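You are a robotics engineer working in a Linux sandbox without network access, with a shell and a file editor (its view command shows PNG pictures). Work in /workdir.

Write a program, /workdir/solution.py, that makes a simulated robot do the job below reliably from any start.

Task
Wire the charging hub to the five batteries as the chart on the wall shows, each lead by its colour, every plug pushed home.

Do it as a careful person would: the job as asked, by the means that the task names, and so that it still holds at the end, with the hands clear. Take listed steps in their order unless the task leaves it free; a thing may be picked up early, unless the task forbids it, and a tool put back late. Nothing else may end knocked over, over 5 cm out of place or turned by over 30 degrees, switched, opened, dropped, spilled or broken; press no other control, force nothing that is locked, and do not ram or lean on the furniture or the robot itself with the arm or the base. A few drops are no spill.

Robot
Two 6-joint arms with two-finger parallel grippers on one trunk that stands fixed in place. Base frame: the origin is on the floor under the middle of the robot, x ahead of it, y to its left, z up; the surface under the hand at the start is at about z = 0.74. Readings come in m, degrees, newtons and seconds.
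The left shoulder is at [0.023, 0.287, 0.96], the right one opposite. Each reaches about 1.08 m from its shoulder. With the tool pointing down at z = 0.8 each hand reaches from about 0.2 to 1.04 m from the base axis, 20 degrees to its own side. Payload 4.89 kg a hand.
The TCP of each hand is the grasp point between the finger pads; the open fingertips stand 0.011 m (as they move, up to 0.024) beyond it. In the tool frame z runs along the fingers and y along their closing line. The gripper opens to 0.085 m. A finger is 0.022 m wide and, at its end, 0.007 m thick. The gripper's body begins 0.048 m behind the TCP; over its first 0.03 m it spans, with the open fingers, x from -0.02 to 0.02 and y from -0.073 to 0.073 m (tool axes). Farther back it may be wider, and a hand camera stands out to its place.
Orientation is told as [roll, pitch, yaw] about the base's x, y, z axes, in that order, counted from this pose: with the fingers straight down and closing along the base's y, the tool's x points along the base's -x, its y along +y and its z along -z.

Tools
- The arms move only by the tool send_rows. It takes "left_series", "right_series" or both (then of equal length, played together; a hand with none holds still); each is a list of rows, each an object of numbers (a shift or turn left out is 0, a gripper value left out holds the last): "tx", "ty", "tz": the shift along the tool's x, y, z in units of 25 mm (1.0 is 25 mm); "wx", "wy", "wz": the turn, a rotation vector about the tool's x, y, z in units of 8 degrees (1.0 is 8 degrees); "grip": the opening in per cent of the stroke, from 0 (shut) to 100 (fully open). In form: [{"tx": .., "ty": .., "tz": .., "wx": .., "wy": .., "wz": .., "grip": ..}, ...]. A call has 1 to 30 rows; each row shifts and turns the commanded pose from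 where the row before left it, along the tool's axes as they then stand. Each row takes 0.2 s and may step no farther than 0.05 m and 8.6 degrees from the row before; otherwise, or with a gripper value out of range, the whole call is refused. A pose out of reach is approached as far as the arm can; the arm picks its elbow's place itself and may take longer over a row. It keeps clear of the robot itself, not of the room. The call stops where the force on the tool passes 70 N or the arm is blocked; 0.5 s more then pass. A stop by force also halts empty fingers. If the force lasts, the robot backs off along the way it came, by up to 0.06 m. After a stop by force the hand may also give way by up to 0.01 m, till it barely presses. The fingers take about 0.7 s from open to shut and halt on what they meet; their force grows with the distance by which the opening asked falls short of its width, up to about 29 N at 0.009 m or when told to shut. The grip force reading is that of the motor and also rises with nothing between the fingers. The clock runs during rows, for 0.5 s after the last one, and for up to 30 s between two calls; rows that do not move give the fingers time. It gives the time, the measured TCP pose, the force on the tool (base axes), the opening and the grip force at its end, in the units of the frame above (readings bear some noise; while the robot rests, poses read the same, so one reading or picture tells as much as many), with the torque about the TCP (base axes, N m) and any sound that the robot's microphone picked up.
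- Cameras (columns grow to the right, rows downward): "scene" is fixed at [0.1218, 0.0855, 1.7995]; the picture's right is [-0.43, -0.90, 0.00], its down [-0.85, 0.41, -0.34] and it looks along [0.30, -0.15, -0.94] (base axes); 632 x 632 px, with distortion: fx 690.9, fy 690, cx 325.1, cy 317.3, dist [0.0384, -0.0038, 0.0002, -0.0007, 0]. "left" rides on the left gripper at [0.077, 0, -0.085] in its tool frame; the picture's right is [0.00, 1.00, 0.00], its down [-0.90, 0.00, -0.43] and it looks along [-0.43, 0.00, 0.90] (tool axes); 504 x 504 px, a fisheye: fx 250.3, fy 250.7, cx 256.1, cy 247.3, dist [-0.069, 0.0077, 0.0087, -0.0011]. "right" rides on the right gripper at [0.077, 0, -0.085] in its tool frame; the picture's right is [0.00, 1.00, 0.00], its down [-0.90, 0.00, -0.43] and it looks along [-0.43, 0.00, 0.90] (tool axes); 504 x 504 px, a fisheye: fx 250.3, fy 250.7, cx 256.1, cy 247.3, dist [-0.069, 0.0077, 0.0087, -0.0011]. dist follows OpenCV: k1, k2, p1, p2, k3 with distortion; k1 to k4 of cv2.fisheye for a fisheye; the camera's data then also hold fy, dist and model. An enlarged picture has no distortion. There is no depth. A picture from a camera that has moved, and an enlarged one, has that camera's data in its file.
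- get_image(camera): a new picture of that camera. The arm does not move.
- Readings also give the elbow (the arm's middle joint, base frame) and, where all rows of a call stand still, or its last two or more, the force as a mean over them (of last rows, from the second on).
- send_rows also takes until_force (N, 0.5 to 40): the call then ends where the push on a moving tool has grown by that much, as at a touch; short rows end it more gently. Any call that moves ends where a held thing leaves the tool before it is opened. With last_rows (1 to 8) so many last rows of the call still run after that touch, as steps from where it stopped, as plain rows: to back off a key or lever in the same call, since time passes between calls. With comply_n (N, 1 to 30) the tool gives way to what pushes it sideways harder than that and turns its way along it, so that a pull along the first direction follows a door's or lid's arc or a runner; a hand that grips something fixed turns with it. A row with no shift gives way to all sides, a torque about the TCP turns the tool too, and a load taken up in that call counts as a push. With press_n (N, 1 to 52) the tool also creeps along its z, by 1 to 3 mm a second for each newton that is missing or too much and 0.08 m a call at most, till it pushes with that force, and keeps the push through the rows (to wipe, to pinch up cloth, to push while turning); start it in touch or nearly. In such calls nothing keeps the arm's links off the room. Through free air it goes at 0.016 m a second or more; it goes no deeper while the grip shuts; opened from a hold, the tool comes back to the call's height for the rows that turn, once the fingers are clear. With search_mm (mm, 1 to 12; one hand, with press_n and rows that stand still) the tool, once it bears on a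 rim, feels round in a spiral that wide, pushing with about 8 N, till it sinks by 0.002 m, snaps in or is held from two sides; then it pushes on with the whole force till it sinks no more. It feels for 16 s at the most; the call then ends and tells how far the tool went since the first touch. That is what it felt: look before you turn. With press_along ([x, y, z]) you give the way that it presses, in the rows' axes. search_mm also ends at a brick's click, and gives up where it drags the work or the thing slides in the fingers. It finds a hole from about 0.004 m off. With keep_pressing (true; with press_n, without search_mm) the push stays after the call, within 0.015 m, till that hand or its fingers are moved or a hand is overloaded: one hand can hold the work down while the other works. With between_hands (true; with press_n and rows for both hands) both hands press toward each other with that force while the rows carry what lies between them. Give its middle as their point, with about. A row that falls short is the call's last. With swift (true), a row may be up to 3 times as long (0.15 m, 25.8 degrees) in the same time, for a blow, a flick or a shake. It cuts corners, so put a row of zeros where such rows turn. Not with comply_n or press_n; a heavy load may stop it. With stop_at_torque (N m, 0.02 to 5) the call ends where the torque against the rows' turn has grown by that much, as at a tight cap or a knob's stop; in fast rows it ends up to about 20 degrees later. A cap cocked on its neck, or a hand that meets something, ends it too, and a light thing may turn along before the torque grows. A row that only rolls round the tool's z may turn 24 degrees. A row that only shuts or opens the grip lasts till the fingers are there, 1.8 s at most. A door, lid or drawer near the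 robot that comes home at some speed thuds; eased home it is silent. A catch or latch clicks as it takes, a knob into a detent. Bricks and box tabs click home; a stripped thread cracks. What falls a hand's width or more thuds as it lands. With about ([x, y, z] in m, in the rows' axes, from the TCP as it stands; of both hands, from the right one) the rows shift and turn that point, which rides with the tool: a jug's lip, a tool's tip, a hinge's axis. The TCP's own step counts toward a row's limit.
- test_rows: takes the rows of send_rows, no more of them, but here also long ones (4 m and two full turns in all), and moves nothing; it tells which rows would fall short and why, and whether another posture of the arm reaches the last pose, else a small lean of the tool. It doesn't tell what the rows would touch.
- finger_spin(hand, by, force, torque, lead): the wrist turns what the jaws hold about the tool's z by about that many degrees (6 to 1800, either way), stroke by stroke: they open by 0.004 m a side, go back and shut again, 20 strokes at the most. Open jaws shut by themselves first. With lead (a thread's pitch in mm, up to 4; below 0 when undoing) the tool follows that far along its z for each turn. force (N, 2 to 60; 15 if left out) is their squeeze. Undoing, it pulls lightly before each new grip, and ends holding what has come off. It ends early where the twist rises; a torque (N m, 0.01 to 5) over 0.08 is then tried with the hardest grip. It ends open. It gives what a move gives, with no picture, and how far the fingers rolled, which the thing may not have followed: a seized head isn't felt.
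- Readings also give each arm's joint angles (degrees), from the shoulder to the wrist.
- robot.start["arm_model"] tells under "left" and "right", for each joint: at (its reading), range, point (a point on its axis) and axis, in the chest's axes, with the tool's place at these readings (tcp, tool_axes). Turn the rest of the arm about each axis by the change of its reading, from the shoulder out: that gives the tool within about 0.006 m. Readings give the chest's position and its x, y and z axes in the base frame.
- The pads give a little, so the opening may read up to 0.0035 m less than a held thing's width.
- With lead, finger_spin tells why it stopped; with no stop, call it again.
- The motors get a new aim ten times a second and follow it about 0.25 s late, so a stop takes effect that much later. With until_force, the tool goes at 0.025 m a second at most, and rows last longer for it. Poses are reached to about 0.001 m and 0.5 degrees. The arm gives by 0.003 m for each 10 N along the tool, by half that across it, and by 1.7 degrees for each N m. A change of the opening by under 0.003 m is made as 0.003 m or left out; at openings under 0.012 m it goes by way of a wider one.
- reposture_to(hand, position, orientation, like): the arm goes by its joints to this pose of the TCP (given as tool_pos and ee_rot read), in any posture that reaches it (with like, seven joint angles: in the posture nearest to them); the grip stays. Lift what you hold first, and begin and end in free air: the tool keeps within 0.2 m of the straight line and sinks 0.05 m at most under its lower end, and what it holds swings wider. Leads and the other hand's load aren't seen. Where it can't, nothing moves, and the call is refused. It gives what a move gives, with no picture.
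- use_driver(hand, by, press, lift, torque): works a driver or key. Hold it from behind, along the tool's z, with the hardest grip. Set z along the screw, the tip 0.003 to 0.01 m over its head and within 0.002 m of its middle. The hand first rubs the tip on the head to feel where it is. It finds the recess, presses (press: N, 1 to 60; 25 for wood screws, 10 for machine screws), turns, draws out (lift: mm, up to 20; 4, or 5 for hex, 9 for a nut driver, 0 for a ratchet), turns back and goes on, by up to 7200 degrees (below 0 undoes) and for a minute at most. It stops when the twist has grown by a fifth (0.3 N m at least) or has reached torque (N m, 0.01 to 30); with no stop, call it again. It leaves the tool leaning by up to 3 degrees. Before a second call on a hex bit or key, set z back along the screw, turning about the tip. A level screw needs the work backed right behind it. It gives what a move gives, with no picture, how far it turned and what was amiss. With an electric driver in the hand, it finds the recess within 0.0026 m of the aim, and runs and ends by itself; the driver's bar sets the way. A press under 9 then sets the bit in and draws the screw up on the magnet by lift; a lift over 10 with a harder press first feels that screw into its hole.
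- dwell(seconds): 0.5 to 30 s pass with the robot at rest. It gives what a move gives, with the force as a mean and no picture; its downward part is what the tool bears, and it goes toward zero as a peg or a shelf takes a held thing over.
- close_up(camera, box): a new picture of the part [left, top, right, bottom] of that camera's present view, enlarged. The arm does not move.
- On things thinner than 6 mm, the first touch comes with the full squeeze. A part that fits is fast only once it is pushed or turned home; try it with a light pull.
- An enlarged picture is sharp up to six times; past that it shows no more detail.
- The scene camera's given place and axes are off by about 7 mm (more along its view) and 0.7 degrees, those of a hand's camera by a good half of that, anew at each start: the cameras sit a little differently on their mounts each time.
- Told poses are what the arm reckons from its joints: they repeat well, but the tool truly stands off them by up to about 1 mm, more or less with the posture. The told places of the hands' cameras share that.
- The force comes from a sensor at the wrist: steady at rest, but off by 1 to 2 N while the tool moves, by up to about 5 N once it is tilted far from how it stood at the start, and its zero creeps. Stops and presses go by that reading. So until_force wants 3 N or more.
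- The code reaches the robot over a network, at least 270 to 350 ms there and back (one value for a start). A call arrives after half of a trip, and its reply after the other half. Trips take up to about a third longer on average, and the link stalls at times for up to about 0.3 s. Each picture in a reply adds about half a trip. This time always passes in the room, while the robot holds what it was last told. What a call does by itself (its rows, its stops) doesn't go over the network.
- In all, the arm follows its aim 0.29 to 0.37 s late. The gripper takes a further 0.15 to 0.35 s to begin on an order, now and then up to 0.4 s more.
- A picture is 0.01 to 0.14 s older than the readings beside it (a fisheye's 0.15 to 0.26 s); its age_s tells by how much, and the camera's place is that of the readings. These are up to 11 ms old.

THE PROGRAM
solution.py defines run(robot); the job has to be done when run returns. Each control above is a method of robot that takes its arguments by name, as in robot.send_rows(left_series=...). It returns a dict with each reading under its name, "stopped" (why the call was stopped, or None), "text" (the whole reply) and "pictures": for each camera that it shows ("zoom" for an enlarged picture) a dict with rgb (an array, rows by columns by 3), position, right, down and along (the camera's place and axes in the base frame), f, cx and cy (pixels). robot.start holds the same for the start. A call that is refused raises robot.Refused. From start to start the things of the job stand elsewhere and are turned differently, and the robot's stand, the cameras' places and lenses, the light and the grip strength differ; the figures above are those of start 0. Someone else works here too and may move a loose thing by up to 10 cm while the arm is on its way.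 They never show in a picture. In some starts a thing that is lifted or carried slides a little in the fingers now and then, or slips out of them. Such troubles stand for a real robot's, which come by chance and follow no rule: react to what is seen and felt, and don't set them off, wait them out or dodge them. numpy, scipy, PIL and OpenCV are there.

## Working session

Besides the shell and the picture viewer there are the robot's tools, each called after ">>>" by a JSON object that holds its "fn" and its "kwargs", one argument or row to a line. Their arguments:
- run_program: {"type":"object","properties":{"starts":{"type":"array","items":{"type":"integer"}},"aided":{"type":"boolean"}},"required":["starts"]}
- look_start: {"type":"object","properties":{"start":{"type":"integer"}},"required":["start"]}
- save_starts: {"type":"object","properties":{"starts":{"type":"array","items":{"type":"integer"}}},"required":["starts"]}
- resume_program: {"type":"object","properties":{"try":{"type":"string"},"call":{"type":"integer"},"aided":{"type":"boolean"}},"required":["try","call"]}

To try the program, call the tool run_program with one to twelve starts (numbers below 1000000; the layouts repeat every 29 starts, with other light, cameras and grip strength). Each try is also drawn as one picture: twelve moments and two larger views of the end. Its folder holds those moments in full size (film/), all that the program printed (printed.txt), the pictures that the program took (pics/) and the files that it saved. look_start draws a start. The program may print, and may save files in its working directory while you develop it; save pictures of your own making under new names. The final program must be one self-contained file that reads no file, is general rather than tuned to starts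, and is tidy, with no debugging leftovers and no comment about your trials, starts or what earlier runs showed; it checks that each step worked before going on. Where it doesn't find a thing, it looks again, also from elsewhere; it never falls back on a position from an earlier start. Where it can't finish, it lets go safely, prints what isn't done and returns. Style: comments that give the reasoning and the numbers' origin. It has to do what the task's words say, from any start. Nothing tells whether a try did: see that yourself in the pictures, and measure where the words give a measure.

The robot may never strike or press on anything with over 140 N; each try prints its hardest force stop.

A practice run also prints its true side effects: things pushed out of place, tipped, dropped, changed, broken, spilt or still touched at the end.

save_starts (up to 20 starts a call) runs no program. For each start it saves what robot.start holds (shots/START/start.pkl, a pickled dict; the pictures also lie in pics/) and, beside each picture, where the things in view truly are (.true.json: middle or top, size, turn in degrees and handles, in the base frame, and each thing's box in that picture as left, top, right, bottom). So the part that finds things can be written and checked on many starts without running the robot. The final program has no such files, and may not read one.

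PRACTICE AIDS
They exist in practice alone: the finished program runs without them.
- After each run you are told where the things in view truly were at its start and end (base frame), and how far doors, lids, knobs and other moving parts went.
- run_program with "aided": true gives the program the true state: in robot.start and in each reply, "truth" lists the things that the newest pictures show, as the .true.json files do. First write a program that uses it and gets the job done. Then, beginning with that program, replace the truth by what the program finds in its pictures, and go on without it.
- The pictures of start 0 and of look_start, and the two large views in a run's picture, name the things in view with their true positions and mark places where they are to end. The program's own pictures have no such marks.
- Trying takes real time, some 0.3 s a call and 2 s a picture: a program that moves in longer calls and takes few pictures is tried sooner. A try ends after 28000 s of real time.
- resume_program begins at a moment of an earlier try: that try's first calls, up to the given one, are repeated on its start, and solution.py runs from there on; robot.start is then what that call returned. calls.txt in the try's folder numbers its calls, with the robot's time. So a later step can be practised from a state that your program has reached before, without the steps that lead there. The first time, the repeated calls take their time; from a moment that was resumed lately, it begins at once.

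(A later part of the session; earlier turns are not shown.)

```bash
cd /workdir; cat dev/src/p4_job.py | sed -n 1,460p
```

```text
# --- The job -----------------------------------------------------------------
# A way to take hold of something: with which arm, where, and how far open.
Hold = namedtuple("Hold", "arm pose opening")


def standing_on(level, point, angles, opening):
    """The pose whose z runs through the point, with a fingertip on the level."""
    pose = Pose(point, angles)
    corners = pose.point([(i * PAD_HALF_WIDTH, j * (opening / 2 + PAD_THICKNESS), FINGERTIP)
                          for i in (-1, 1) for j in (-1, 1)])
    return pose.shifted((level - corners[:, 2].min()) / pose.axes[2, 2] * pose.axes[:, 2])


def holding(held, front, heading, roll=0.0):
    """The pose that lays a held plug (given at ORIGIN) level, its front at a place."""
    turn = turned(heading, roll) @ held.axes.T
    return Pose(front - turn @ held.front, angles_of(turn))


def gripped(plug, arm):
    """The plug, given at ORIGIN, once the fingers have shut on it.

    The pads centre it and turn it square to them.  But its edges stick on them,
    so they roll it only part of the way, and not at all if they stay too far apart.
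    """
    yaw, tilt, _ = arm.pose.angles
    stuck = plug.on_its_side or arm.opening > plug.kind.width + 0.0015
    axes = turned(yaw, 0, plug.pitch) @ turned(0, plug.roll if stuck else (plug.roll + tilt) / 2)
    held = replace(plug, front=plug.middle + BODY_LENGTH / 2 * axes[:, 0], axes=axes)
    held = held.carried(arm.pose, ORIGIN)
    return replace(held, front=held.front * (1, 0, 1))


def other_end(key):
    return key[0], SMALL if key[1] is WIDE else WIDE


class Job:
    def __init__(self, robot):
        self.robot = robot
        self.arms = {kind: Arm(robot, kind.hand) for kind in KINDS}
        self.bench = BENCH_GUESS
        self.ports = {}             # kind: its five ports
        self.middle = None          # half way between the two middle ports
        self.chart = {}             # (colour, kind): port number
        self.plugged = set()        # the (colour, kind) that sit in their ports
        self.short = {}             # those of them that were seen not to be home, as Plug
        self.tries = Counter()      # steps spent on each plug
        self.moves = Counter()      # those of them that were to free it
        self.misses = Counter()     # failures to grip it since it was last moved
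        self.top = None             # the latest TopView of the bench
        self.loose = []             # the plugs that it shows lying there

    # Getting to know the place

    def find_ports(self):
        """Find both rows of ports and calibrate each hand's camera on its row."""
        # Sights are (distance, yaw, slant, tilt).  Turns about all three axes tell a
        # shifted camera from shifted ports, two distances tell it from a turned one.
        first_sights = [(0.22, 0, 47, 0), (0.22, 0, 38, 0), (0.22, 0, 30, 0)]
        sights = [(0.20, 35, 45, 0), (0.17, 0, 30, 0), (0.20, -35, 45, 0), (0.20, 0, 38, -22),
                  (0.27, 0, 42, 0), (0.20, 0, 38, 22), (0.18, 0, 42, 0), (0.19, -35, 33, 0),
                  (0.19, 35, 33, 0), (0.26, 0, 30, 0), (0.19, 0, 30, 22), (0.19, 0, 30, -22)]
        for x, y in ((None, None), (0.50, 0.15), (0.60, 0.25), (0.45, 0.30)):
            if x:
                move_together({arm: [arm.command.at_height(1.0), Pose((x, arm.side * y, 1.05))]
                               for arm in self.arms.values()}, STROKE)
            rough = {kind: spot_station(arm.look(), kind)
                     for kind, arm in self.arms.items() if kind not in self.ports}
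            middles = {kind: find_port_row(views[0], kind, rough[kind])
                       for kind, views in self.view_rows(rough, first_sights, 1).items()}
            for kind, views in self.view_rows(middles, sights, 6).items():
                result = adjust_ports(views, kind, middles[kind])
                if result:
                    self.ports[kind], self.arms[kind].mount_error = result
            if len(self.ports) == len(KINDS):
                self.middle = np.mean([ports[2] for ports in self.ports.values()], axis=0)
                self.bench = self.middle[2] - PORT_HEIGHT
                return
        raise GiveUp("the ports of hub and batteries were not found")

    def view_rows(self, middles, sights, count):
        """Pictures of each row from the first few sights that its arm has room for.

        A single one is a first search and shows all, several are enlarged.
        """
        poses, views = {}, {}
        for kind, middle in middles.items():
            candidates = [] if middle is None else [looking_at(middle, *sight) for sight in sights]
            poses[kind] = [pose for pose in candidates if self.arms[kind].has_room(pose)][:count]
        for number in range(max(map(len, poses.values()), default=0)):
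            arms = {kind: self.arms[kind] for kind in poses if number < len(poses[kind])}
            move_together({arm: [poses[kind][number]] for kind, arm in arms.items()}, STROKE)
            for kind, arm in arms.items():
                view = arm.look() if count == 1 else arm.zoom(middles[kind], 2 * kind.pitch + 0.01)
                views.setdefault(kind, []).append(view)
        return views

    def learn_colours(self):
        """Take the bench's colour as each camera sees it."""
        self.withdraw()
        for kind, arm in self.arms.items():
            patch = self.ports[kind][2] - 0.12 * X - PORT_HEIGHT * Z
            tint = chroma(arm.look().rectify(patch, -Y, -X, (0.4, 0.2), 0.004))
            arm.bench_chroma = np.median(tint.real) + 1j * np.median(tint.imag)

    def find_chart(self):
        """Read the chart, which hangs on the wall behind the ports."""
        arm = self.arm_at(self.middle)
        for aside, up, distance in ((0, 0.2, 0.38), (0, 0.25, 0.46),
                                    (-0.1, 0.2, 0.38), (0.1, 0.2, 0.38)):
            centre = self.middle + (WALL_DISTANCE, aside, up)
            pose = looking_at(centre, distance, 0, 45)
            self.make_room(arm, pose)
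            arm.move(pose, opening=STROKE)
            self.chart = read_chart(arm.zoom(centre, 0.24), centre)
            if self.chart:
                return
        raise GiveUp("the chart could not be read")

    def arm_at(self, point):
        return self.arms[WIDE if point[1] > 0 else SMALL]

    def seated(self, key):
        """A plug as it sits when it is home."""
        row = self.ports[key[1]]
        return Plug(*key, row[self.chart[key]], turned(heading_of(row[0] - row[-1]) - 90))

    def anchor(self, key):
        """Where a plug's cord is fixed, if its other end is plugged in or in the other hand."""
        other = other_end(key)
        if other in self.plugged:
            return self.seated(other).tail
        both_hold = all(arm.holds(BODY_THICKNESS) for arm in self.arms.values())
        return self.arms[other[1]].pose.position if both_hold else None

    def course(self, colour):
        """Points along a lead as it will lie once it is wired.

        From the two plugs its springy cord runs in about half an ellipse, whose
        arc is 2 (a^1.5 + b^1.5)^(2/3); 15 mm go into the drop to the bench.
        """
        ends = [self.seated((colour, kind)) for kind in KINDS]
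        half = (ends[0].tail - ends[1].tail) / 2
        depth = (((CORD_LENGTH - 0.015) / 2) ** 1.5 - np.linalg.norm(half) ** 1.5) ** (2 / 3)
        phase = np.linspace(0, np.pi, 60)[:, None]
        arc = ends[1].tail + half * (1 + np.cos(phase)) - depth * np.sin(phase) * X
        return np.vstack([arc, *(end.middle for end in ends)])

    # Looking at the leads

    def survey(self, **lookout):
        """The plugs that lie loose on the bench; also notes which sit in their ports."""
        self.withdraw(**lookout)
        level = self.bench + 0.006      # between the tops of cords and of plugs
        x, y, _ = self.middle
        self.top = TopView([arm.look() for arm in self.arms.values()], (x - 0.11, y, level),
                           (1.26, 0.4), 0.0015, bare=(x - BENCH_DEPTH + 0.008, x - 0.015))
        in_port = {}
        for key in self.chart:
            seated = self.seated(key)
            body = [self.top.shows_at(seated.ahead(-back)) for back in (0.008, 0.016, 0.024)]
            shows = np.median(self.top.sample(self.top.strength[key[0]], body)) > 0.5
            if shows != (key in self.plugged):
                self.check_port(key)    # a tug on its cord may have pulled it out
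            if key in self.plugged:
                in_port[key] = body[1]
        self.loose = []
        for colour in COLOURS:
            wanted = [kind for kind in KINDS if (colour, kind) not in self.plugged]
            plugs = [plug for plug in (self.top.plugs(colour) if wanted else [])
                     if all(np.linalg.norm(plug.middle - place) > 0.02
                            for key, place in in_port.items() if key[0] == colour)][:len(wanted)]
            if len(plugs) == len(wanted):
                plugs.sort(key=lambda plug: (plug.kind is SMALL, -plug.front[1]))
                plugs = [replace(plug, kind=kind) for plug, kind in zip(plugs, wanted)]
            self.loose += plugs
        return [plug for plug in self.loose if self.tries[plug.key] < MAX_TRIES]

    def hidden_plugs(self):
        """Stand-ins for plugs that don't show, placed where their cords are lost."""
        plugs = []
        for key in self.chart.keys() - self.plugged:
            if other_end(key) in self.plugged and self.tries[key] < MAX_TRIES:
                for place in self.top.trace_cord(self.seated(other_end(key)))[-1:]:
                    axes = turned(place.heading + 180)
                    front = place.point + (BODY_LENGTH + SLEEVE_LENGTH) * axes[:, 0]
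                    plugs.append(Plug(*key, front, axes))
        return plugs

    def loose_plugs(self):
        """The plugs still to be worked on; if none shows, look from higher up as well."""
        if len(self.plugged) == len(self.chart):
            return []
        return self.survey() or self.survey(back=0.02, out=0.02, height=0.32) or self.hidden_plugs()

    def examine(self, arm, plug):
        """The plug as an enlarged picture shows it, with that picture from above."""
        view = arm.zoom(plug.middle, 0.045)
        top = TopView([view], np.append(plug.middle[:2], self.bench + 0.006), (0.12, 0.12), 0.001)
        rough = min(top.plugs(plug.colour), default=None,
                    key=lambda seen: np.linalg.norm(seen.front - plug.front))
        kinds = [kind for kind in KINDS if (plug.colour, kind) not in self.plugged]
        return rough and fit_loose_plug(view, rough, kinds, self.bench), top

    def check_port(self, key):
        """The plug as it sits in its port, or None.

        The guess is a plug that has stopped before its snap, 3 mm short; from
        there its reflection in the hub's face doesn't mislead the fit.  If that
        fits badly, another lead may have levered the plug askew.
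        """
        straight = self.seated(key).moved(-0.0035 * X)
        view = self.arms[key[1]].zoom(straight.middle, 0.035)
        fits = []
        for twist in (0, 14, -14, 28, -28):
            guess = replace(straight, axes=turned(straight.heading + twist))
            fits.append(Outline(view, guess).fit(guess, IN_PORT))
            if fits[-1][1] > 0.6:
                break
        plug, share = max(fits, key=itemgetter(1))
        if share < 0.35:
            self.plugged.discard(key)
            return None
        self.plugged.add(key)
        return plug

    def inspect(self):
        """Look closely at all ports; true if every plug is there and home."""
        self.withdraw()
        move_together({arm: [looking_at(self.ports[kind][2], 0.2, 0, 28)]
                       for kind, arm in self.arms.items()}, STROKE)
        self.short = {plug.key: plug for plug in map(self.check_port, self.chart)
                      if plug and not self.is_home(plug)}
        return len(self.plugged) == len(self.chart) and not self.short

    def is_home(self, plug):
        """Whether it sits deep and straight, within twice what a picture can tell."""
        seated = self.seated(plug.key)
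        return ((seated.front - plug.front)[0] < 0.0012
                and abs(plug.heading - seated.heading) < 4.5 and abs(plug.pitch) < 8)

    # Planning

    def clearance(self, pose, opening):
        """How far the hand stays from wall, hub, batteries and plugs in their ports."""
        # Boxes are: x from, x to, middle y, half length, height.
        boxes = [(self.middle[0] + WALL_DISTANCE, np.inf, 0.0, np.inf, np.inf)]
        for kind, ports in self.ports.items():
            length, depth, height = kind.box
            x, y, _ = ports[2]
            boxes.append((x, x + depth, y, length / 2, height))
            if kind is SMALL:       # the batteries stand in a low tray
                boxes.append((x - 0.005, x + depth, y, length / 2 + 0.012, 0.012))
        for key in self.plugged:
            x, y, _ = self.seated(key).front
            boxes += [(x - BODY_LENGTH - 0.001, x, y, key[1].width / 2, PORT_HEIGHT + 0.0045),
                      (x - BODY_LENGTH - SLEEVE_LENGTH, x, y, 0.003, PORT_HEIGHT + 0.003)]
        x, y, z = (pose.point(gripper_points(opening)) - self.bench * Z).T
        return min(np.max([near - x, x - far, abs(y - middle) - half, z - top], axis=0).min()
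                   for near, far, middle, half, top in boxes)

    def holds_at(self, arm, point, yaws, slants, opening, height=0.0):
        """The holds round a point, at these yaws and (tilt, lean), that have room."""
        for tilt, lean in slants:
            for yaw in yaws:
                # A leaning pad grips with its low corner, so that must come to the point.
                place = point + 0.0002 * lean * turned(yaw)[:, 0]
                pose = standing_on(self.bench + height, place, (yaw, tilt, lean), opening)
                if arm.has_room(pose) and self.clearance(pose, opening) > 0.0025:
                    yield Hold(arm, pose, opening)

    def grips(self, plug, top=None):
        """The holds that are fit for plugging in, the best first.

        Tilting the hand clears hub and batteries, tilting or leaning it keeps
        the wrist off the shoulder.  But a tilt lifts one finger: past max_tilt,
        or with the other one standing on a cord, it squeezes the plug out.  Only
        the full tilt lifts that finger over a cord on its own side.
        """
        blocked, cord_at_left, cord_at_right = top.crowding(plug) if top else (False,) * 3
        if blocked or plug.on_its_side:
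            return []
        slants, tilt = [(0, 0)], plug.kind.max_tilt
        if cord_at_left != cord_at_right:
            slants += [(tilt if cord_at_left else -tilt, 0)]
        elif not cord_at_left:
            slants += [(share * tilt, 0) for share in (0.55, -0.55, 1, -1)]
            slants += [(tilt, lean) for lean in (14, 27) for tilt in (0, 8, -8)]
        yaws, sign = [plug.heading], np.sign(plug.heading)
        if abs(plug.heading) > 120:
            # The last joint ends near half a turn: go round the other way, or stay
            # 10 degrees short, which the play between the fingers allows.
            yaws += [plug.heading - sign * less for less in (360, 10, 350)]
        return list(self.holds_at(self.arms[plug.kind], plug.ahead(-GRIP_PLACE), yaws, slants,
                                  plug.kind.width + 2 * GRIP_PLAY))

    def pinches(self, plug, top=None):
        """Rough holds that will do to move a plug, those clear of other leads first.

        Askew and leaning far, the hand finds room nearly everywhere.  The
        fingertips stay 2 mm up, since they grow by that much as they shut, or
        else high enough to pass over a cord.
        """
        top, holds = top or self.top, []
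        foreign = top.foreign(plug.colour)
        obstacles = foreign + 10 * top.thick(foreign)       # fingers can't stand on a plug
        slants = [(0, lean) for lean in (0, 20, -20, 30, -30, -40, -50)]
        # More skew would catch it by two corners; 16 mm along, the pads still have 10 mm of it.
        for skew, along in ((0, 0), (0, -9), (0, 9), (25, 0), (-25, 0), (0, -16), (0, 16)):
            yaw = (plug.heading + skew + 180) % 360 - 180
            point = plug.middle + 0.001 * along * plug.axes[:, 0]
            opening = plug.kind.width + 2 * GRIP_PLAY + 0.0005 * abs(skew)
            clutter = top.cut_out(obstacles, top.shows_at(point), yaw,
                                  (2 * PAD_HALF_WIDTH, opening + 2 * PAD_THICKNESS)).mean()
            if clutter < 0.15 and abs(yaw) < 160:       # one cord covers about 0.1
                height = OVER_CORD if clutter > 0.02 else 0.002
                holds += [(round(25 * clutter), hold) for hold in self.holds_at(
                    self.arm_at(point), point, [yaw], slants, opening, height)]
        return [hold for _, hold in sorted(holds, key=itemgetter(0))]

    def presses(self, plug, top=None):
        """Holds with the fingertips on top of a plug that lies near the ports.

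        Turned this way the hand is narrow enough to come within 20.5 mm of them.
        """
        distance = self.distance_to_face(plug.middle)
        if distance > NEAR_FACE or plug.on_its_side:
            return []
        points = [plug.middle + along * plug.axes[:, 0] + min(0.004, distance - 0.0205) * X
                  for along in (0.0, -0.008, 0.008)]
        return [hold for point in points for hold in self.holds_at(
            self.arm_at(point), point, [0], [(0, 0)], 0.006, BODY_THICKNESS)]

    def distance_to_face(self, point):
        """From a point to the nearer of hub and batteries, if it lies before one."""
        return min([ports[2][0] - point[0] for kind, ports in self.ports.items()
                    if abs(point[1] - ports[2][1]) < kind.box[0] / 2 + 0.035], default=1.0)

    def harm(self, first, then):
        """How much harder it makes the work to wire one lead before another.

        Each is given as its loose plugs.  The weights only rank the reasons.
        """
        colour, other = first[0].colour, then[0].colour
        course = self.course(colour)
        # A later lead has to come up round the earlier ones.  So those go first that have
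        # little slack or are half done, unless they make no headway.
        harm = (6 * max(0.0, np.ptp(self.course(other)[:, 1]) - np.ptp(course[:, 1]))
                + 4 * any((other, kind) in self.plugged for kind in KINDS)
                + max(0, *(self.tries[plug.key] - MAX_TRIES // 3 for plug in first)))
        for plug in then:
            # It may get buried, which is worst near the ports.
            near = self.distance_to_face(plug.middle) < NEAR_FACE + 0.015
            harm += (5 if near else 2) * covering(course, plug.ahead(-GRIP_PLACE))
            # Its cord may have to go round the other's plug, and near the ports it levers that out.
            port, own = self.seated((colour, plug.kind)).front, self.seated(plug.key).front
            side = self.arms[plug.kind].side
            wraps = side * own[1] < side * port[1] < side * plug.middle[1]
            harm += (1 + wraps) * np.interp((port - plug.middle)[0], (0.04, 0.14), (1.5, 0))
        for plug in first:      # the other lead may lie on top, or where the fingers must go
            blocked, *cords = self.top.crowding(plug, other)
            covered_at = self.top.covered_at(plug, then)
            harm += (np.interp(covered_at, (0.05, 0.15, CORD_LENGTH, 1), (2.5, 0.6, 0.6, 0))
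                     + 3 * blocked + 0.7 * any(cords))
        return harm

    def next_lead(self, loose):
        """The loose plugs of the lead that begins the least harmful order of leads."""
        leads = {plug.colour: [end for end in loose if end.colour == plug.colour] for plug in loose}
        harms = {(a, b): self.harm(leads[a], leads[b]) for a, b in permutations(leads, 2)}
        best = min(permutations(leads),
                   key=lambda order: sum(harms[pair] for pair in combinations(order, 2)))
        return leads[best[0]]

    def drawbacks(self, plug, places):
        """How bad each of these places on the bench would be for the plug."""
        foreign, pixel = self.top.foreign(plug.colour), self.top.resolution
        clutter = cv2.GaussianBlur(foreign, (0, 0), 0.014 / pixel)
        to_plugs = pixel * cv2.distanceTransform(
            (self.top.thick(foreign) == 0).astype(np.uint8), cv2.DIST_L2, 5)
        clutter += 8 * (0.04 - to_plugs).clip(0)        # leave room for the fingers
        arm = self.arms[plug.kind]
        upright, tilted = (np.array([arm.has_room(Pose(place + ahead * X)) for place in places])
                           for ahead in (-0.015, 0.02))
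        to_face = np.array([self.distance_to_face(place) for place in places])
        to_edge = places[:, 0] - self.middle[0] + BENCH_DEPTH
        to_come = {colour for colour, _ in self.chart.keys() - self.plugged} - {plug.colour}
        covers = sum(covering(self.course(colour), places) for colour in to_come)
        return (4 * self.top.sample(clutter, places) + 0.3 * covers
                + 0.1 * ~upright + 2 * ~(upright | tilted)
                + 30 * (NEAR_FACE + 0.02 - to_face).clip(0) + 30 * (0.05 - to_edge).clip(0))

    def free_places(self, plug):
        """Places on the bench where the plug would be easy to grip, the best first.

        A cord that is fixed at its other end twists as it loops, and so rolls
        the plug over; drawn nearly straight, it turns the plug back.
        """
        x, y = np.meshgrid(self.middle[0] - np.arange(0.085, 0.21, 0.015),
                           self.middle[1] + np.arange(-0.42, 0.42, 0.015))
        level = np.full(x.size, self.bench + BODY_THICKNESS / 2)
        places = np.column_stack([x.ravel(), y.ravel(), level])
        costs = self.drawbacks(plug, places) + np.linalg.norm(places - plug.middle, axis=1)
        for end in self.loose:
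            if end.key == other_end(plug.key):      # neither loop the cord nor drag that end along
                span = np.linalg.norm(places - end.tail, axis=1) / CORD_LENGTH
                costs += 2 * (0.86 - span).clip(0) + 2.5 * (span - 1.04).clip(0)
        anchor = self.anchor(plug.key)
        if anchor is not None:
            span = np.linalg.norm(places - anchor, axis=1) / CORD_LENGTH
            costs += (3.0 if abs(plug.roll) > 12 else 0.7) * (0.86 - span).clip(0)
            costs[span > 0.92] = np.inf
        return places[np.argsort(costs)][:np.isfinite(costs).sum()]

    # Moving

    def raised(self, pose):
        return pose.at_height(max(pose.position[2], self.bench + TRAVEL_HEIGHT))

    def hover(self, pose):
        """Above a pose, where the fingers don't hide what lies at it from the camera."""
        yaw, _, lean = pose.angles
        return self.raised(pose.shifted(0.0018 * max(-lean, 0) * turned(yaw)[:, 0]))

    def withdraw(self, back=0.07, out=0.12, height=0.23):
        """Lift both hands clear, to where each sees its half of the bench."""
        paths = {}
        for kind, arm in self.arms.items():
            x, y, _ = self.ports[kind][2]
            lookout = Pose((x - back, y + arm.side * out, self.bench + height))
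            if arm.command.gap(lookout) > 0.01:
                paths[arm] = [self.raised(arm.command), lookout]
        if paths:
            move_together(paths)

    def make_room(self, arm, pose):
        """Send the other hand outward if this one is to come too near it."""
        other = next(other for other in self.arms.values() if other is not arm)
        lack = HANDS_APART - other.side * (other.command.position[1] - pose.position[1])
        if lack > 0.02:
            other.shift(lack * other.side * Y)

    def go_over(self, arm, pose, opening):
        """Take an empty hand to travel height over a pose, if it can go down there."""
        self.make_room(arm, pose)
        path = self.raised(arm.command), self.hover(pose)
        return arm.can_reach(*path, self.raised(pose), pose) and arm.move(*path, opening=opening)

    def approach(self, plug, find_holds):
        """Bring a hand over a plug: (hold, plug and bench as seen from there), or None.

        The hand goes down only on a plug that it has just seen from above, for
        the survey is coarse and someone may have moved the plug since.
        """
        arm, top = None, None
        for _ in range(4):
            for hold in find_holds(plug, top)[:10]:
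                if hold.arm is arm and arm.command.gap(self.hover(hold.pose)) < 0.03:
                    if arm.can_reach(self.raised(hold.pose), hold.pose):
```

```bash
cd /workdir; cat dev/src/p4_job.py | sed -n 460,900p
```

```text
                    if arm.can_reach(self.raised(hold.pose), hold.pose):
                        if abs(arm.opening - hold.opening) > 0.002:
                            arm.open(hold.opening)
                        return hold, plug, top
                    continue
                if arm not in (None, hold.arm):
                    self.withdraw()
                if self.go_over(*hold):
                    arm = hold.arm
                    break
            else:
                return None
            plug, top = self.examine(arm, plug)
            if plug is None:
                return None
        return None

    def touch_down(self, arm, pose, beyond=0.004):
        """Go down to a pose by feel; gives how far above it the fingers met something."""
        down = pose.axes[:, 2]
        if not arm.move(self.raised(pose), pose.shifted(-0.03 * down), pose.shifted(-0.016 * down)):
            return np.inf
        arm.move(pose.shifted(beyond * down), step=0.0018, until_force=TOUCH)
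        return arm.pose.position[2] - pose.position[2]

    @staticmethod
    def seize(arm, plug):
        """Shut the fingers on a plug, unless something else has got between them.

        They first go only to the plug's width, where a cord beside it is felt.
        The full squeeze would crush that cord and shoot the plug out.
        """
        width = plug.width_between(arm.pose.angles[1])
        if arm.open(width) and arm.opening < width + 0.001:
            arm.close()

    def let_go(self, arm, opening):
        """Open no wider than that, so as not to touch a neighbour, and leave upward."""
        arm.open(opening)
        clear = arm.command.shifted(-0.02 * arm.command.axes[:, 2])
        arm.move(clear, self.raised(clear))

    def way_up(self, arm, plug):
        """The path that lifts a gripped plug to travel height.

        Backing off slackens the cord and draws the blade from under other leads.
        Lifted right under plugs that sit in their ports, the cord would lever them
        out; so it is first drawn away to where their cords have come down.
        """
        clear, way = arm.command.shifted(-0.02 * arm.command.axes[:, 2]), turned(plug.heading)[:, 0]
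        others_in = any(colour != plug.colour for colour, _ in self.plugged)
        lack = others_in * max(0.0, 0.12 - (self.middle - plug.middle)[0])
        for out, back in product((lack, lack / 2, 0.0), (0.05, 0.015)):
            near, low, far = (clear.shifted(-distance * way - shift * X)
                              for distance, shift in ((0.015, 0), (0.015, out), (back, out)))
            if all(self.clearance(pose, arm.opening) > 0.002 and arm.has_room(pose)
                   for pose in (near, low, far)):
                return near, low, self.raised(far)
        return clear, clear, self.raised(clear)

    def carry(self, arm, held, goal):
        """Take a held plug over the top to a pose; true if the hand got there."""
        self.make_room(arm, goal)
        start, over = self.raised(arm.command), self.raised(goal)
        if not arm.can_reach(start, over, goal):
            return False
        anchor = self.anchor(held.key)
        if anchor is None or np.linalg.norm(goal.position - anchor) < 0.7 * CORD_LENGTH:
            return arm.move(start, over, goal, goal)
        # Little slack is left: go the last 0.1 m by feel, in case the cord is caught.
        way = start.position - over.position
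        near = over.shifted(min(0.1, np.linalg.norm(way)) * unit(way))
        return arm.move(start, near) and arm.move(over, goal, goal, until_force=12)

    # Handling loose plugs

    def take(self, plug):
        """Grip a plug where it lies, fit for plugging in; gives it as it was seen, or None."""
        found = self.approach(plug, self.grips)
        self.misses[plug.key] += 1 if found else 2      # without a hold a second try is no use
        if not found:
            return None
        (arm, pose, opening), plug, top = found
        height, upright = self.touch_down(arm, pose), not pose.angles[1:].any()
        if height < 0.002 and not (upright and any(top.crowding(plug))):
            self.seize(arm, plug)
        if height < 0.0055 and upright and not arm.shut:
            # Upright fingers can pass over a cord and take the plug by its upper half.
            arm.move(pose.shifted(max(height, OVER_CORD) * Z), opening=opening)
            self.seize(arm, plug)
        if arm.holds(plug.kind.width):
            self.misses[plug.key] = 0
            return plug
        self.let_go(arm, opening)
        return None

    def pick_up(self, plugs):
        """Lift one or both ends of a lead: (arm, plug as held at ORIGIN, as it lay) for each.

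        With an end in each hand, neither gets dragged or twisted over while the
        other is plugged in.  The hands carry them in step, to keep the cord slack.
        """
        taken = {}
        for plug in plugs:
            seen = self.take(plug)
            if not seen:
                for arm in taken:
                    self.let_go(arm, arm.opening + 2 * GRIP_PLAY)
                return []
            taken[self.arms[seen.kind]] = seen
        grips = [(arm, gripped(plug, arm), plug) for arm, plug in taken.items()]
        paths = {arm: self.way_up(arm, plug) for arm, plug in taken.items()}
        if len(grips) == 2:
            place = self.seated(plugs[0].key).tail
            for arm, held, _ in grips:
                paths[arm] += self.raised(holding(held, place, 0.0)),
                place = place - arm.side * HANDS_APART * Y
        if not move_together(paths):
            # Go on with one plug at most, so that the hands can't pull against each other.
            grips.sort(key=lambda grip: not grip[0].holds(BODY_THICKNESS))
            for arm, held, _ in grips[1:]:
                self.let_go(arm, held.kind.width + 2 * GRIP_PLAY)
            del grips[1:]
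        return grips

    def layings(self, arm, held, plug):
        """Poses that lay a held plug on a free place, pointing away from its other end."""
        anchor = self.anchor(plug.key)
        for place in self.free_places(plug):
            heading = plug.heading if anchor is None else heading_of(place - anchor)
            heading = np.clip(heading, -120, 120)       # well within the last joint's range
            front = place + BODY_LENGTH / 2 * turned(heading)[:, 0]
            poses = [holding(held, front, heading, held.roll + tilt) for tilt in (0, 12, -12)]
            yield from islice((pose for pose in poses if arm.has_room(pose)
                               and self.clearance(pose, 0.03) > 0.004), 1)

    def put_down(self, arm, held, plug):
        """Lay a held plug on a free place, or else back where it lay."""
        back = holding(held, plug.front, plug.heading, held.roll)
        for pose in (*islice(self.layings(arm, held, plug), 8), back):
            if not arm.holds(2 * CORD_RADIUS) or self.carry(arm, held, pose.shifted(0.018 * Z)):
                break
        if arm.holds(2 * CORD_RADIUS):
            arm.move(arm.command.at_height(self.bench + FINGERTIP - 0.004),
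                     step=0.0018, until_force=TOUCH)
        opening = max(arm.opening, held.kind.width) + 2 * GRIP_PLAY
        if held.on_its_side and arm.holds(BODY_THICKNESS):
            self.tip_over(arm, opening, side=(-1) ** self.moves[plug.key])
        self.let_go(arm, opening)

    def tip_over(self, arm, opening, side):
        """Lay a plug flat that stands on its side between the fingers.

        A fingertip sweeps across, just higher than a flat plug.  The cord's twist
        may turn the plug back, so a second try should go to the other side.
        """
        arm.open(opening)
        start = standing_on(self.bench + BODY_THICKNESS + 0.0012, arm.command.position,
                            arm.command.angles, opening)
        end = start.shifted(side * 0.026 * turned(start.angles[0])[:, 1])
        if self.clearance(end, opening) > 0.002:
            arm.move(start, end, step=0.004)

    def move_aside(self, plug):
        """Pinch a plug anyhow and lay it on a free place."""
        found = self.approach(plug, self.pinches)
        if not found:
            return False
        (arm, pose, opening), plug, _ = found
        if self.touch_down(arm, pose, beyond=0.0) < 0.003:
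            self.seize(arm, plug)
        if not arm.holds(BODY_THICKNESS):
            self.let_go(arm, opening)
            return False
        held = gripped(plug, arm)
        arm.move(*self.way_up(arm, plug))
        self.put_down(arm, held, plug)
        return True

    def drag_out(self, plug):
        """Draw a plug that lies too near the ports outward under the fingertips.

        They grip its top only a little better than the bench grips its underside.
        So they go slowly, and stop before they can have slipped to within 5 mm of
        its edge, where they would roll it over.
        """
        found = self.approach(plug, self.presses)
        if found:
            (arm, pose, _), plug, _ = found
            if -0.0025 < self.touch_down(arm, pose) < 0.006:
                overlap = (pose.position - plug.middle)[0] + PAD_HALF_WIDTH + plug.kind.width / 2
                stroke = np.clip(2 * (overlap - 0.005), 0.01, 0.029)    # they slip half of it
                arm.shift(-0.002 * Z)       # about 7 N
                arm.shift(-stroke * X, step=0.001, until_force=12)
            arm.move(self.raised(arm.command))
        return bool(found)

    def tows(self, plug):
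        """Short pulls on a plug's cord that bring it to a better place, the best first.

        Each is a hold on the cord and where to take it.  The fingers cross no
        other lead, for the cord would hook it and might pull it from its port.
        """
        foreign, anchor = self.top.foreign(plug.colour), self.anchor(plug.key)
        tows, places = [], []
        for cord in self.top.trace_cord(plug)[1:60:2]:
            clutter = self.top.cut_out(foreign, cord.point, cord.heading, (0.028, 0.032))
            if not cord.shows or clutter.any():
                continue
            arm, slants = self.arm_at(cord.point), [(0, 0), (6, 0), (-6, 0)]
            yaw = (cord.heading + 100) % 180 - 100      # a cord can be gripped either way round
            hold = next(self.holds_at(arm, cord.point, [yaw], slants, 0.014), None)
            for turn, length in product((0, 30, -30, 60, -60), (0.03, 0.06, 0.1)) if hold else []:
                way = -length * turned(cord.heading + turn)[:, 0]
                end = standing_on(self.bench + OVER_CORD, cord.point + way, (yaw + turn, 0, 0),
                                  hold.opening)
                # The cord draws straight, and then the plug trails behind the fingers.
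                rest = cord.point + way - plug.middle
                pull = np.linalg.norm(rest) - cord.length - BODY_LENGTH / 2 - SLEEVE_LENGTH
                taut = anchor is not None and (
                    np.linalg.norm(cord.point + way - anchor) > 0.85 * (CORD_LENGTH - cord.length))
                crosses = self.top.cut_out(foreign, cord.point + way / 2, cord.heading + turn,
                                           (length, 0.012)).any()
                if (pull > 0.015 and not taut and not crosses and arm.has_room(end)
                        and self.clearance(end, hold.opening) > 0.005):
                    tows.append((hold, end, cord.length))
                    places.append(plug.middle + pull * unit(rest))
        after = self.drawbacks(plug, np.array(places)) if tows else []
        # Far from the fingers the plug follows less surely.
        ranked = sorted(zip(after, tows), key=lambda item: item[0] + 2 * item[1][2])
        return [tow[:2] for _, tow in ranked]

    def tow(self, plug):
        """Pull a plug some way by its cord."""
        for (arm, pose, opening), end in self.tows(plug)[:8]:
            self.make_room(arm, end)
            path = pose.shifted(0.005 * Z), end
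            if arm.can_reach(self.raised(pose), *path) and self.go_over(arm, pose, opening):
                if self.touch_down(arm, self.onto_cord(arm, pose, plug.colour)) < 0.002:
                    arm.close(2 * CORD_RADIUS - 0.0013)     # firm, without crushing it
                    if arm.opening < 2 * CORD_RADIUS + 0.001 and arm.move(path[0]):
                        arm.move(end, until_force=6)        # in case the cord is caught
                self.let_go(arm, opening)
                return True
        return False

    def onto_cord(self, arm, pose, colour):
        """The pose, shifted sideways to where a look from above shows the cord."""
        point = np.append(pose.point(FINGERTIP * Z)[:2], self.bench + CORD_RADIUS)
        top = TopView([arm.zoom(point, 0.04)], point, (0.08, 0.08), 0.001)
        across = top.cut_out(top.strength[colour], point, pose.angles[0], (0.016, 0.04)).mean(1)
        score, (right, _) = best_match(cv2.blur(across[None], (3, 1)))
        shifted = pose.shifted(-right * top.resolution * turned(pose.angles[0])[:, 1])
        return shifted if score > 0.3 and self.clearance(shifted, arm.opening) > 0.002 else pose

    # Plugging in

    def plug_in(self, arm, held):
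        """Push a held plug home in its port and let go; false if it stays in the hand."""
        kind, seated = held.kind, self.seated(held.key)
        port, (ahead, left, _) = seated.front, seated.axes.T

        def pose_at(tip):
            return holding(held, tip - kind.blade * ahead, seated.heading)

        def tip_miss():
            return held.carried(ORIGIN, arm.pose).tip - port

        def fits():
            return (held and arm.holds(kind.width)
                    and self.clearance(pose_at(port + kind.blade * ahead), kind.width) > 0.0005)

        # From here the camera sees plug and port in one picture, so that its own
        # errors drop out.  A leaning hand must hold the plug lower for that.
        look_from = pose_at(port - 0.012 * ahead - 0.00015 * abs(held.pitch) * Z)
        if not (arm.holds(kind.width) and self.clearance(look_from, kind.width) > 0.002
                and self.carry(arm, held, look_from)):
            return False
        held, view = self.measure_hold(arm, held, HELD)
        seen_port = find_port(view, kind, port, 0.004, margin=0.001)
        port = port if seen_port is None else (port + seen_port) / 2
        # A port takes a blade that is about 1 mm off, so these aims cover twice that.
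        aims = ((0, 0), (0, 0), (0, -1.4), (0, 1.4), (1, 0), (-1, 0))
        for number, (aside, up) in enumerate(aims):
            if number:
                # Touching the face above the port tells the camera how far away the plug is.
                arm.move(pose_at(port - 0.006 * ahead + 0.005 * Z))
                arm.shift(0.014 * ahead, step=0.0012, until_force=TOUCH)
                held, _ = self.measure_hold(arm, held, SLID,
                                            lambda plug: (plug.tip - port) @ ahead / 0.0004)
                arm.shift(-0.005 * ahead)
            if not fits():
                return False
            aim = 0.001 * (aside * left + up * Z)
            arm.move(pose_at(port + aim - 0.006 * ahead))
            arm.shift(aim - 0.003 * ahead - tip_miss())     # the arm misses by up to 1 mm
            if self.push_home(arm, kind, ahead, lambda: tip_miss() @ ahead):
                self.let_go(arm, kind.width + 2 * GRIP_PLAY)
                self.plugged.add(held.key)
                return True
        return False

    @staticmethod
    def measure_hold(arm, held, spread, contact=None):
        """How the plug sits in the fingers now, for it may have slid; and the picture."""
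        guess = held.carried(ORIGIN, arm.pose)
        view = arm.zoom(guess.ahead(-0.012), 0.032)
        seen, share = Outline(view, guess).fit(guess, spread, contact)
        return seen.carried(arm.pose, ORIGIN) if share > 0.4 else None, view

    @staticmethod
    def push_home(arm, kind, ahead, depth):
        """Push the plug in; true if it is fast, else it is drawn out again.

        Only if a light push gets the blade into the port follows a firm one,
        just over the 30 N that a plug may need.  A plug that snaps is home; if
        none is heard, it must be deep enough and stand a light pull.
        """
        arm.shift((kind.blade + 0.006 - depth()) * ahead, step=0.0012, until_force=12)
        if depth() > 0.001 and not arm.heard_snap:
            arm.shift(0.018 * ahead, step=0.0012, until_force=31)
        snapped = arm.heard_snap
        arm.relax()
        if snapped:
            return True
        deep = depth() > kind.blade - 0.0015
        pull = {"step": 0.0015, "until_force": 6} if deep else {}
        return not arm.shift(-(depth() + 0.006) * ahead, **pull) and deep and arm.holds(kind.width)

    def plug_in_again(self, plug):
        """Take a plug out that sits short or askew in its port, and push it in anew.

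        Leaning back, the hand has room to turn with a plug that sits askew.
        """
        self.tries[plug.key] += 1
        self.plugged.discard(plug.key)      # so that it is no obstacle to the hand
        self.withdraw()
        arm, opening = self.arms[plug.kind], plug.kind.width + 2 * GRIP_PLAY
        place = plug.ahead(-GRIP_PLACE)
        holds = self.holds_at(arm, place, [plug.heading, 0.6 * plug.heading],
                              [(0, lean) for lean in (0, 14, 27)], opening,
                              height=place[2] - BODY_THICKNESS / 2 - self.bench)
        hold = next((hold for hold in holds if self.go_over(*hold)), None)
        if hold and self.touch_down(arm, hold.pose, beyond=0.0) < 0.003:
            self.seize(arm, plug)
        if not arm.holds(plug.kind.width):
            self.let_go(arm, opening)
            self.plugged.add(plug.key)
            return
        held = gripped(plug, arm)
        arm.shift(-0.015 * plug.axes[:, 0], step=0.003)
        del self.short[plug.key]
        if not self.plug_in(arm, held):
            self.put_down(arm, held, plug.moved((-0.07, 0, BODY_THICKNESS / 2 - PORT_HEIGHT)))

    # The whole

    def free(self, plug):
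        """Make a plug easier to take; false if there is no way."""
        self.moves[plug.key] += 1
        ways = self.move_aside, self.drag_out, self.tow
        if not any(way(plug) for way in (ways if self.moves[plug.key] % 4 else ways[::-1])):
            return False
        self.misses[plug.key] = 0
        return True

    def work_on(self, loose):
        """One step: wire the next lead, or free a plug of it or one that it would trap."""
        plugs = self.next_lead(loose)
        course = self.course(plugs[0].colour)
        stuck = [plug for plug in loose if self.misses[plug.key] >= 2 or not self.grips(plug)]
        for plug in loose:
            # Behind wired leads there is hardly room to free a plug that is stuck near the ports.
            trapped = (covering(course, plug.ahead(-GRIP_PLACE)) > 0.6
                       or plug in stuck and self.distance_to_face(plug.middle) < NEAR_FACE)
            if trapped and plug not in plugs and self.moves[plug.key] < 4 and self.free(plug):
                return
        self.tries.update(plug.key for plug in plugs)
        if any(plug in stuck and self.free(plug) for plug in plugs):
            return
        # The end that is less sure to be gripped comes first.  If it can't be freed,
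        # plugging in the other may draw it out.
        plugs = [plug for plug in plugs if plug not in stuck] or plugs
        plugs.sort(key=lambda plug: (bool(self.grips(plug, self.top)),
                                     not any(self.top.crowding(plug))))
        if sum(self.arms[plug.kind].side * plug.middle[1] for plug in plugs) < HANDS_APART + 0.1:
            del plugs[1:]
        failed = []
        for arm, held, plug in self.pick_up(plugs):
            if not self.plug_in(arm, held):
                arm.move(self.raised(arm.command))
                failed.append((arm, held, plug))
        for grip in failed:
            self.put_down(*grip)

    def wire(self):
        self.find_ports()
        self.learn_colours()
        self.find_chart()
        for _ in range(len(self.chart) * MAX_TRIES):
            loose = self.loose_plugs()
            if loose:
                self.work_on(loose)
                continue
            believed = set(self.plugged)
            if self.inspect():
                return
            short = [plug for key, plug in self.short.items() if self.tries[key] < MAX_TRIES]
            if short:
                self.plug_in_again(short[0])
            elif believed <= self.plugged:
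                break
        raise GiveUp("some plugs could not be found, gripped or pushed home")

    def stand_clear(self):
        """End with open hands, well above everything."""
        for arm in self.arms.values():
            if arm.shut:
                self.let_go(arm, arm.opening + 2 * GRIP_PLAY)
        if self.middle is not None:
            self.withdraw()


def run(robot):
    job = Job(robot)
    try:
        job.wire()
    except (GiveUp, robot.Refused) as reason:
        print(f"Stopped early: {reason}.")
        for colour, kind in ((colour, kind) for colour in COLOURS for kind in KINDS):
            if (colour, kind) not in job.plugged - job.short.keys():
                print(f"Not done: the {colour} lead's {kind.name} plug is not home in its port.")
    job.stand_clear()
```

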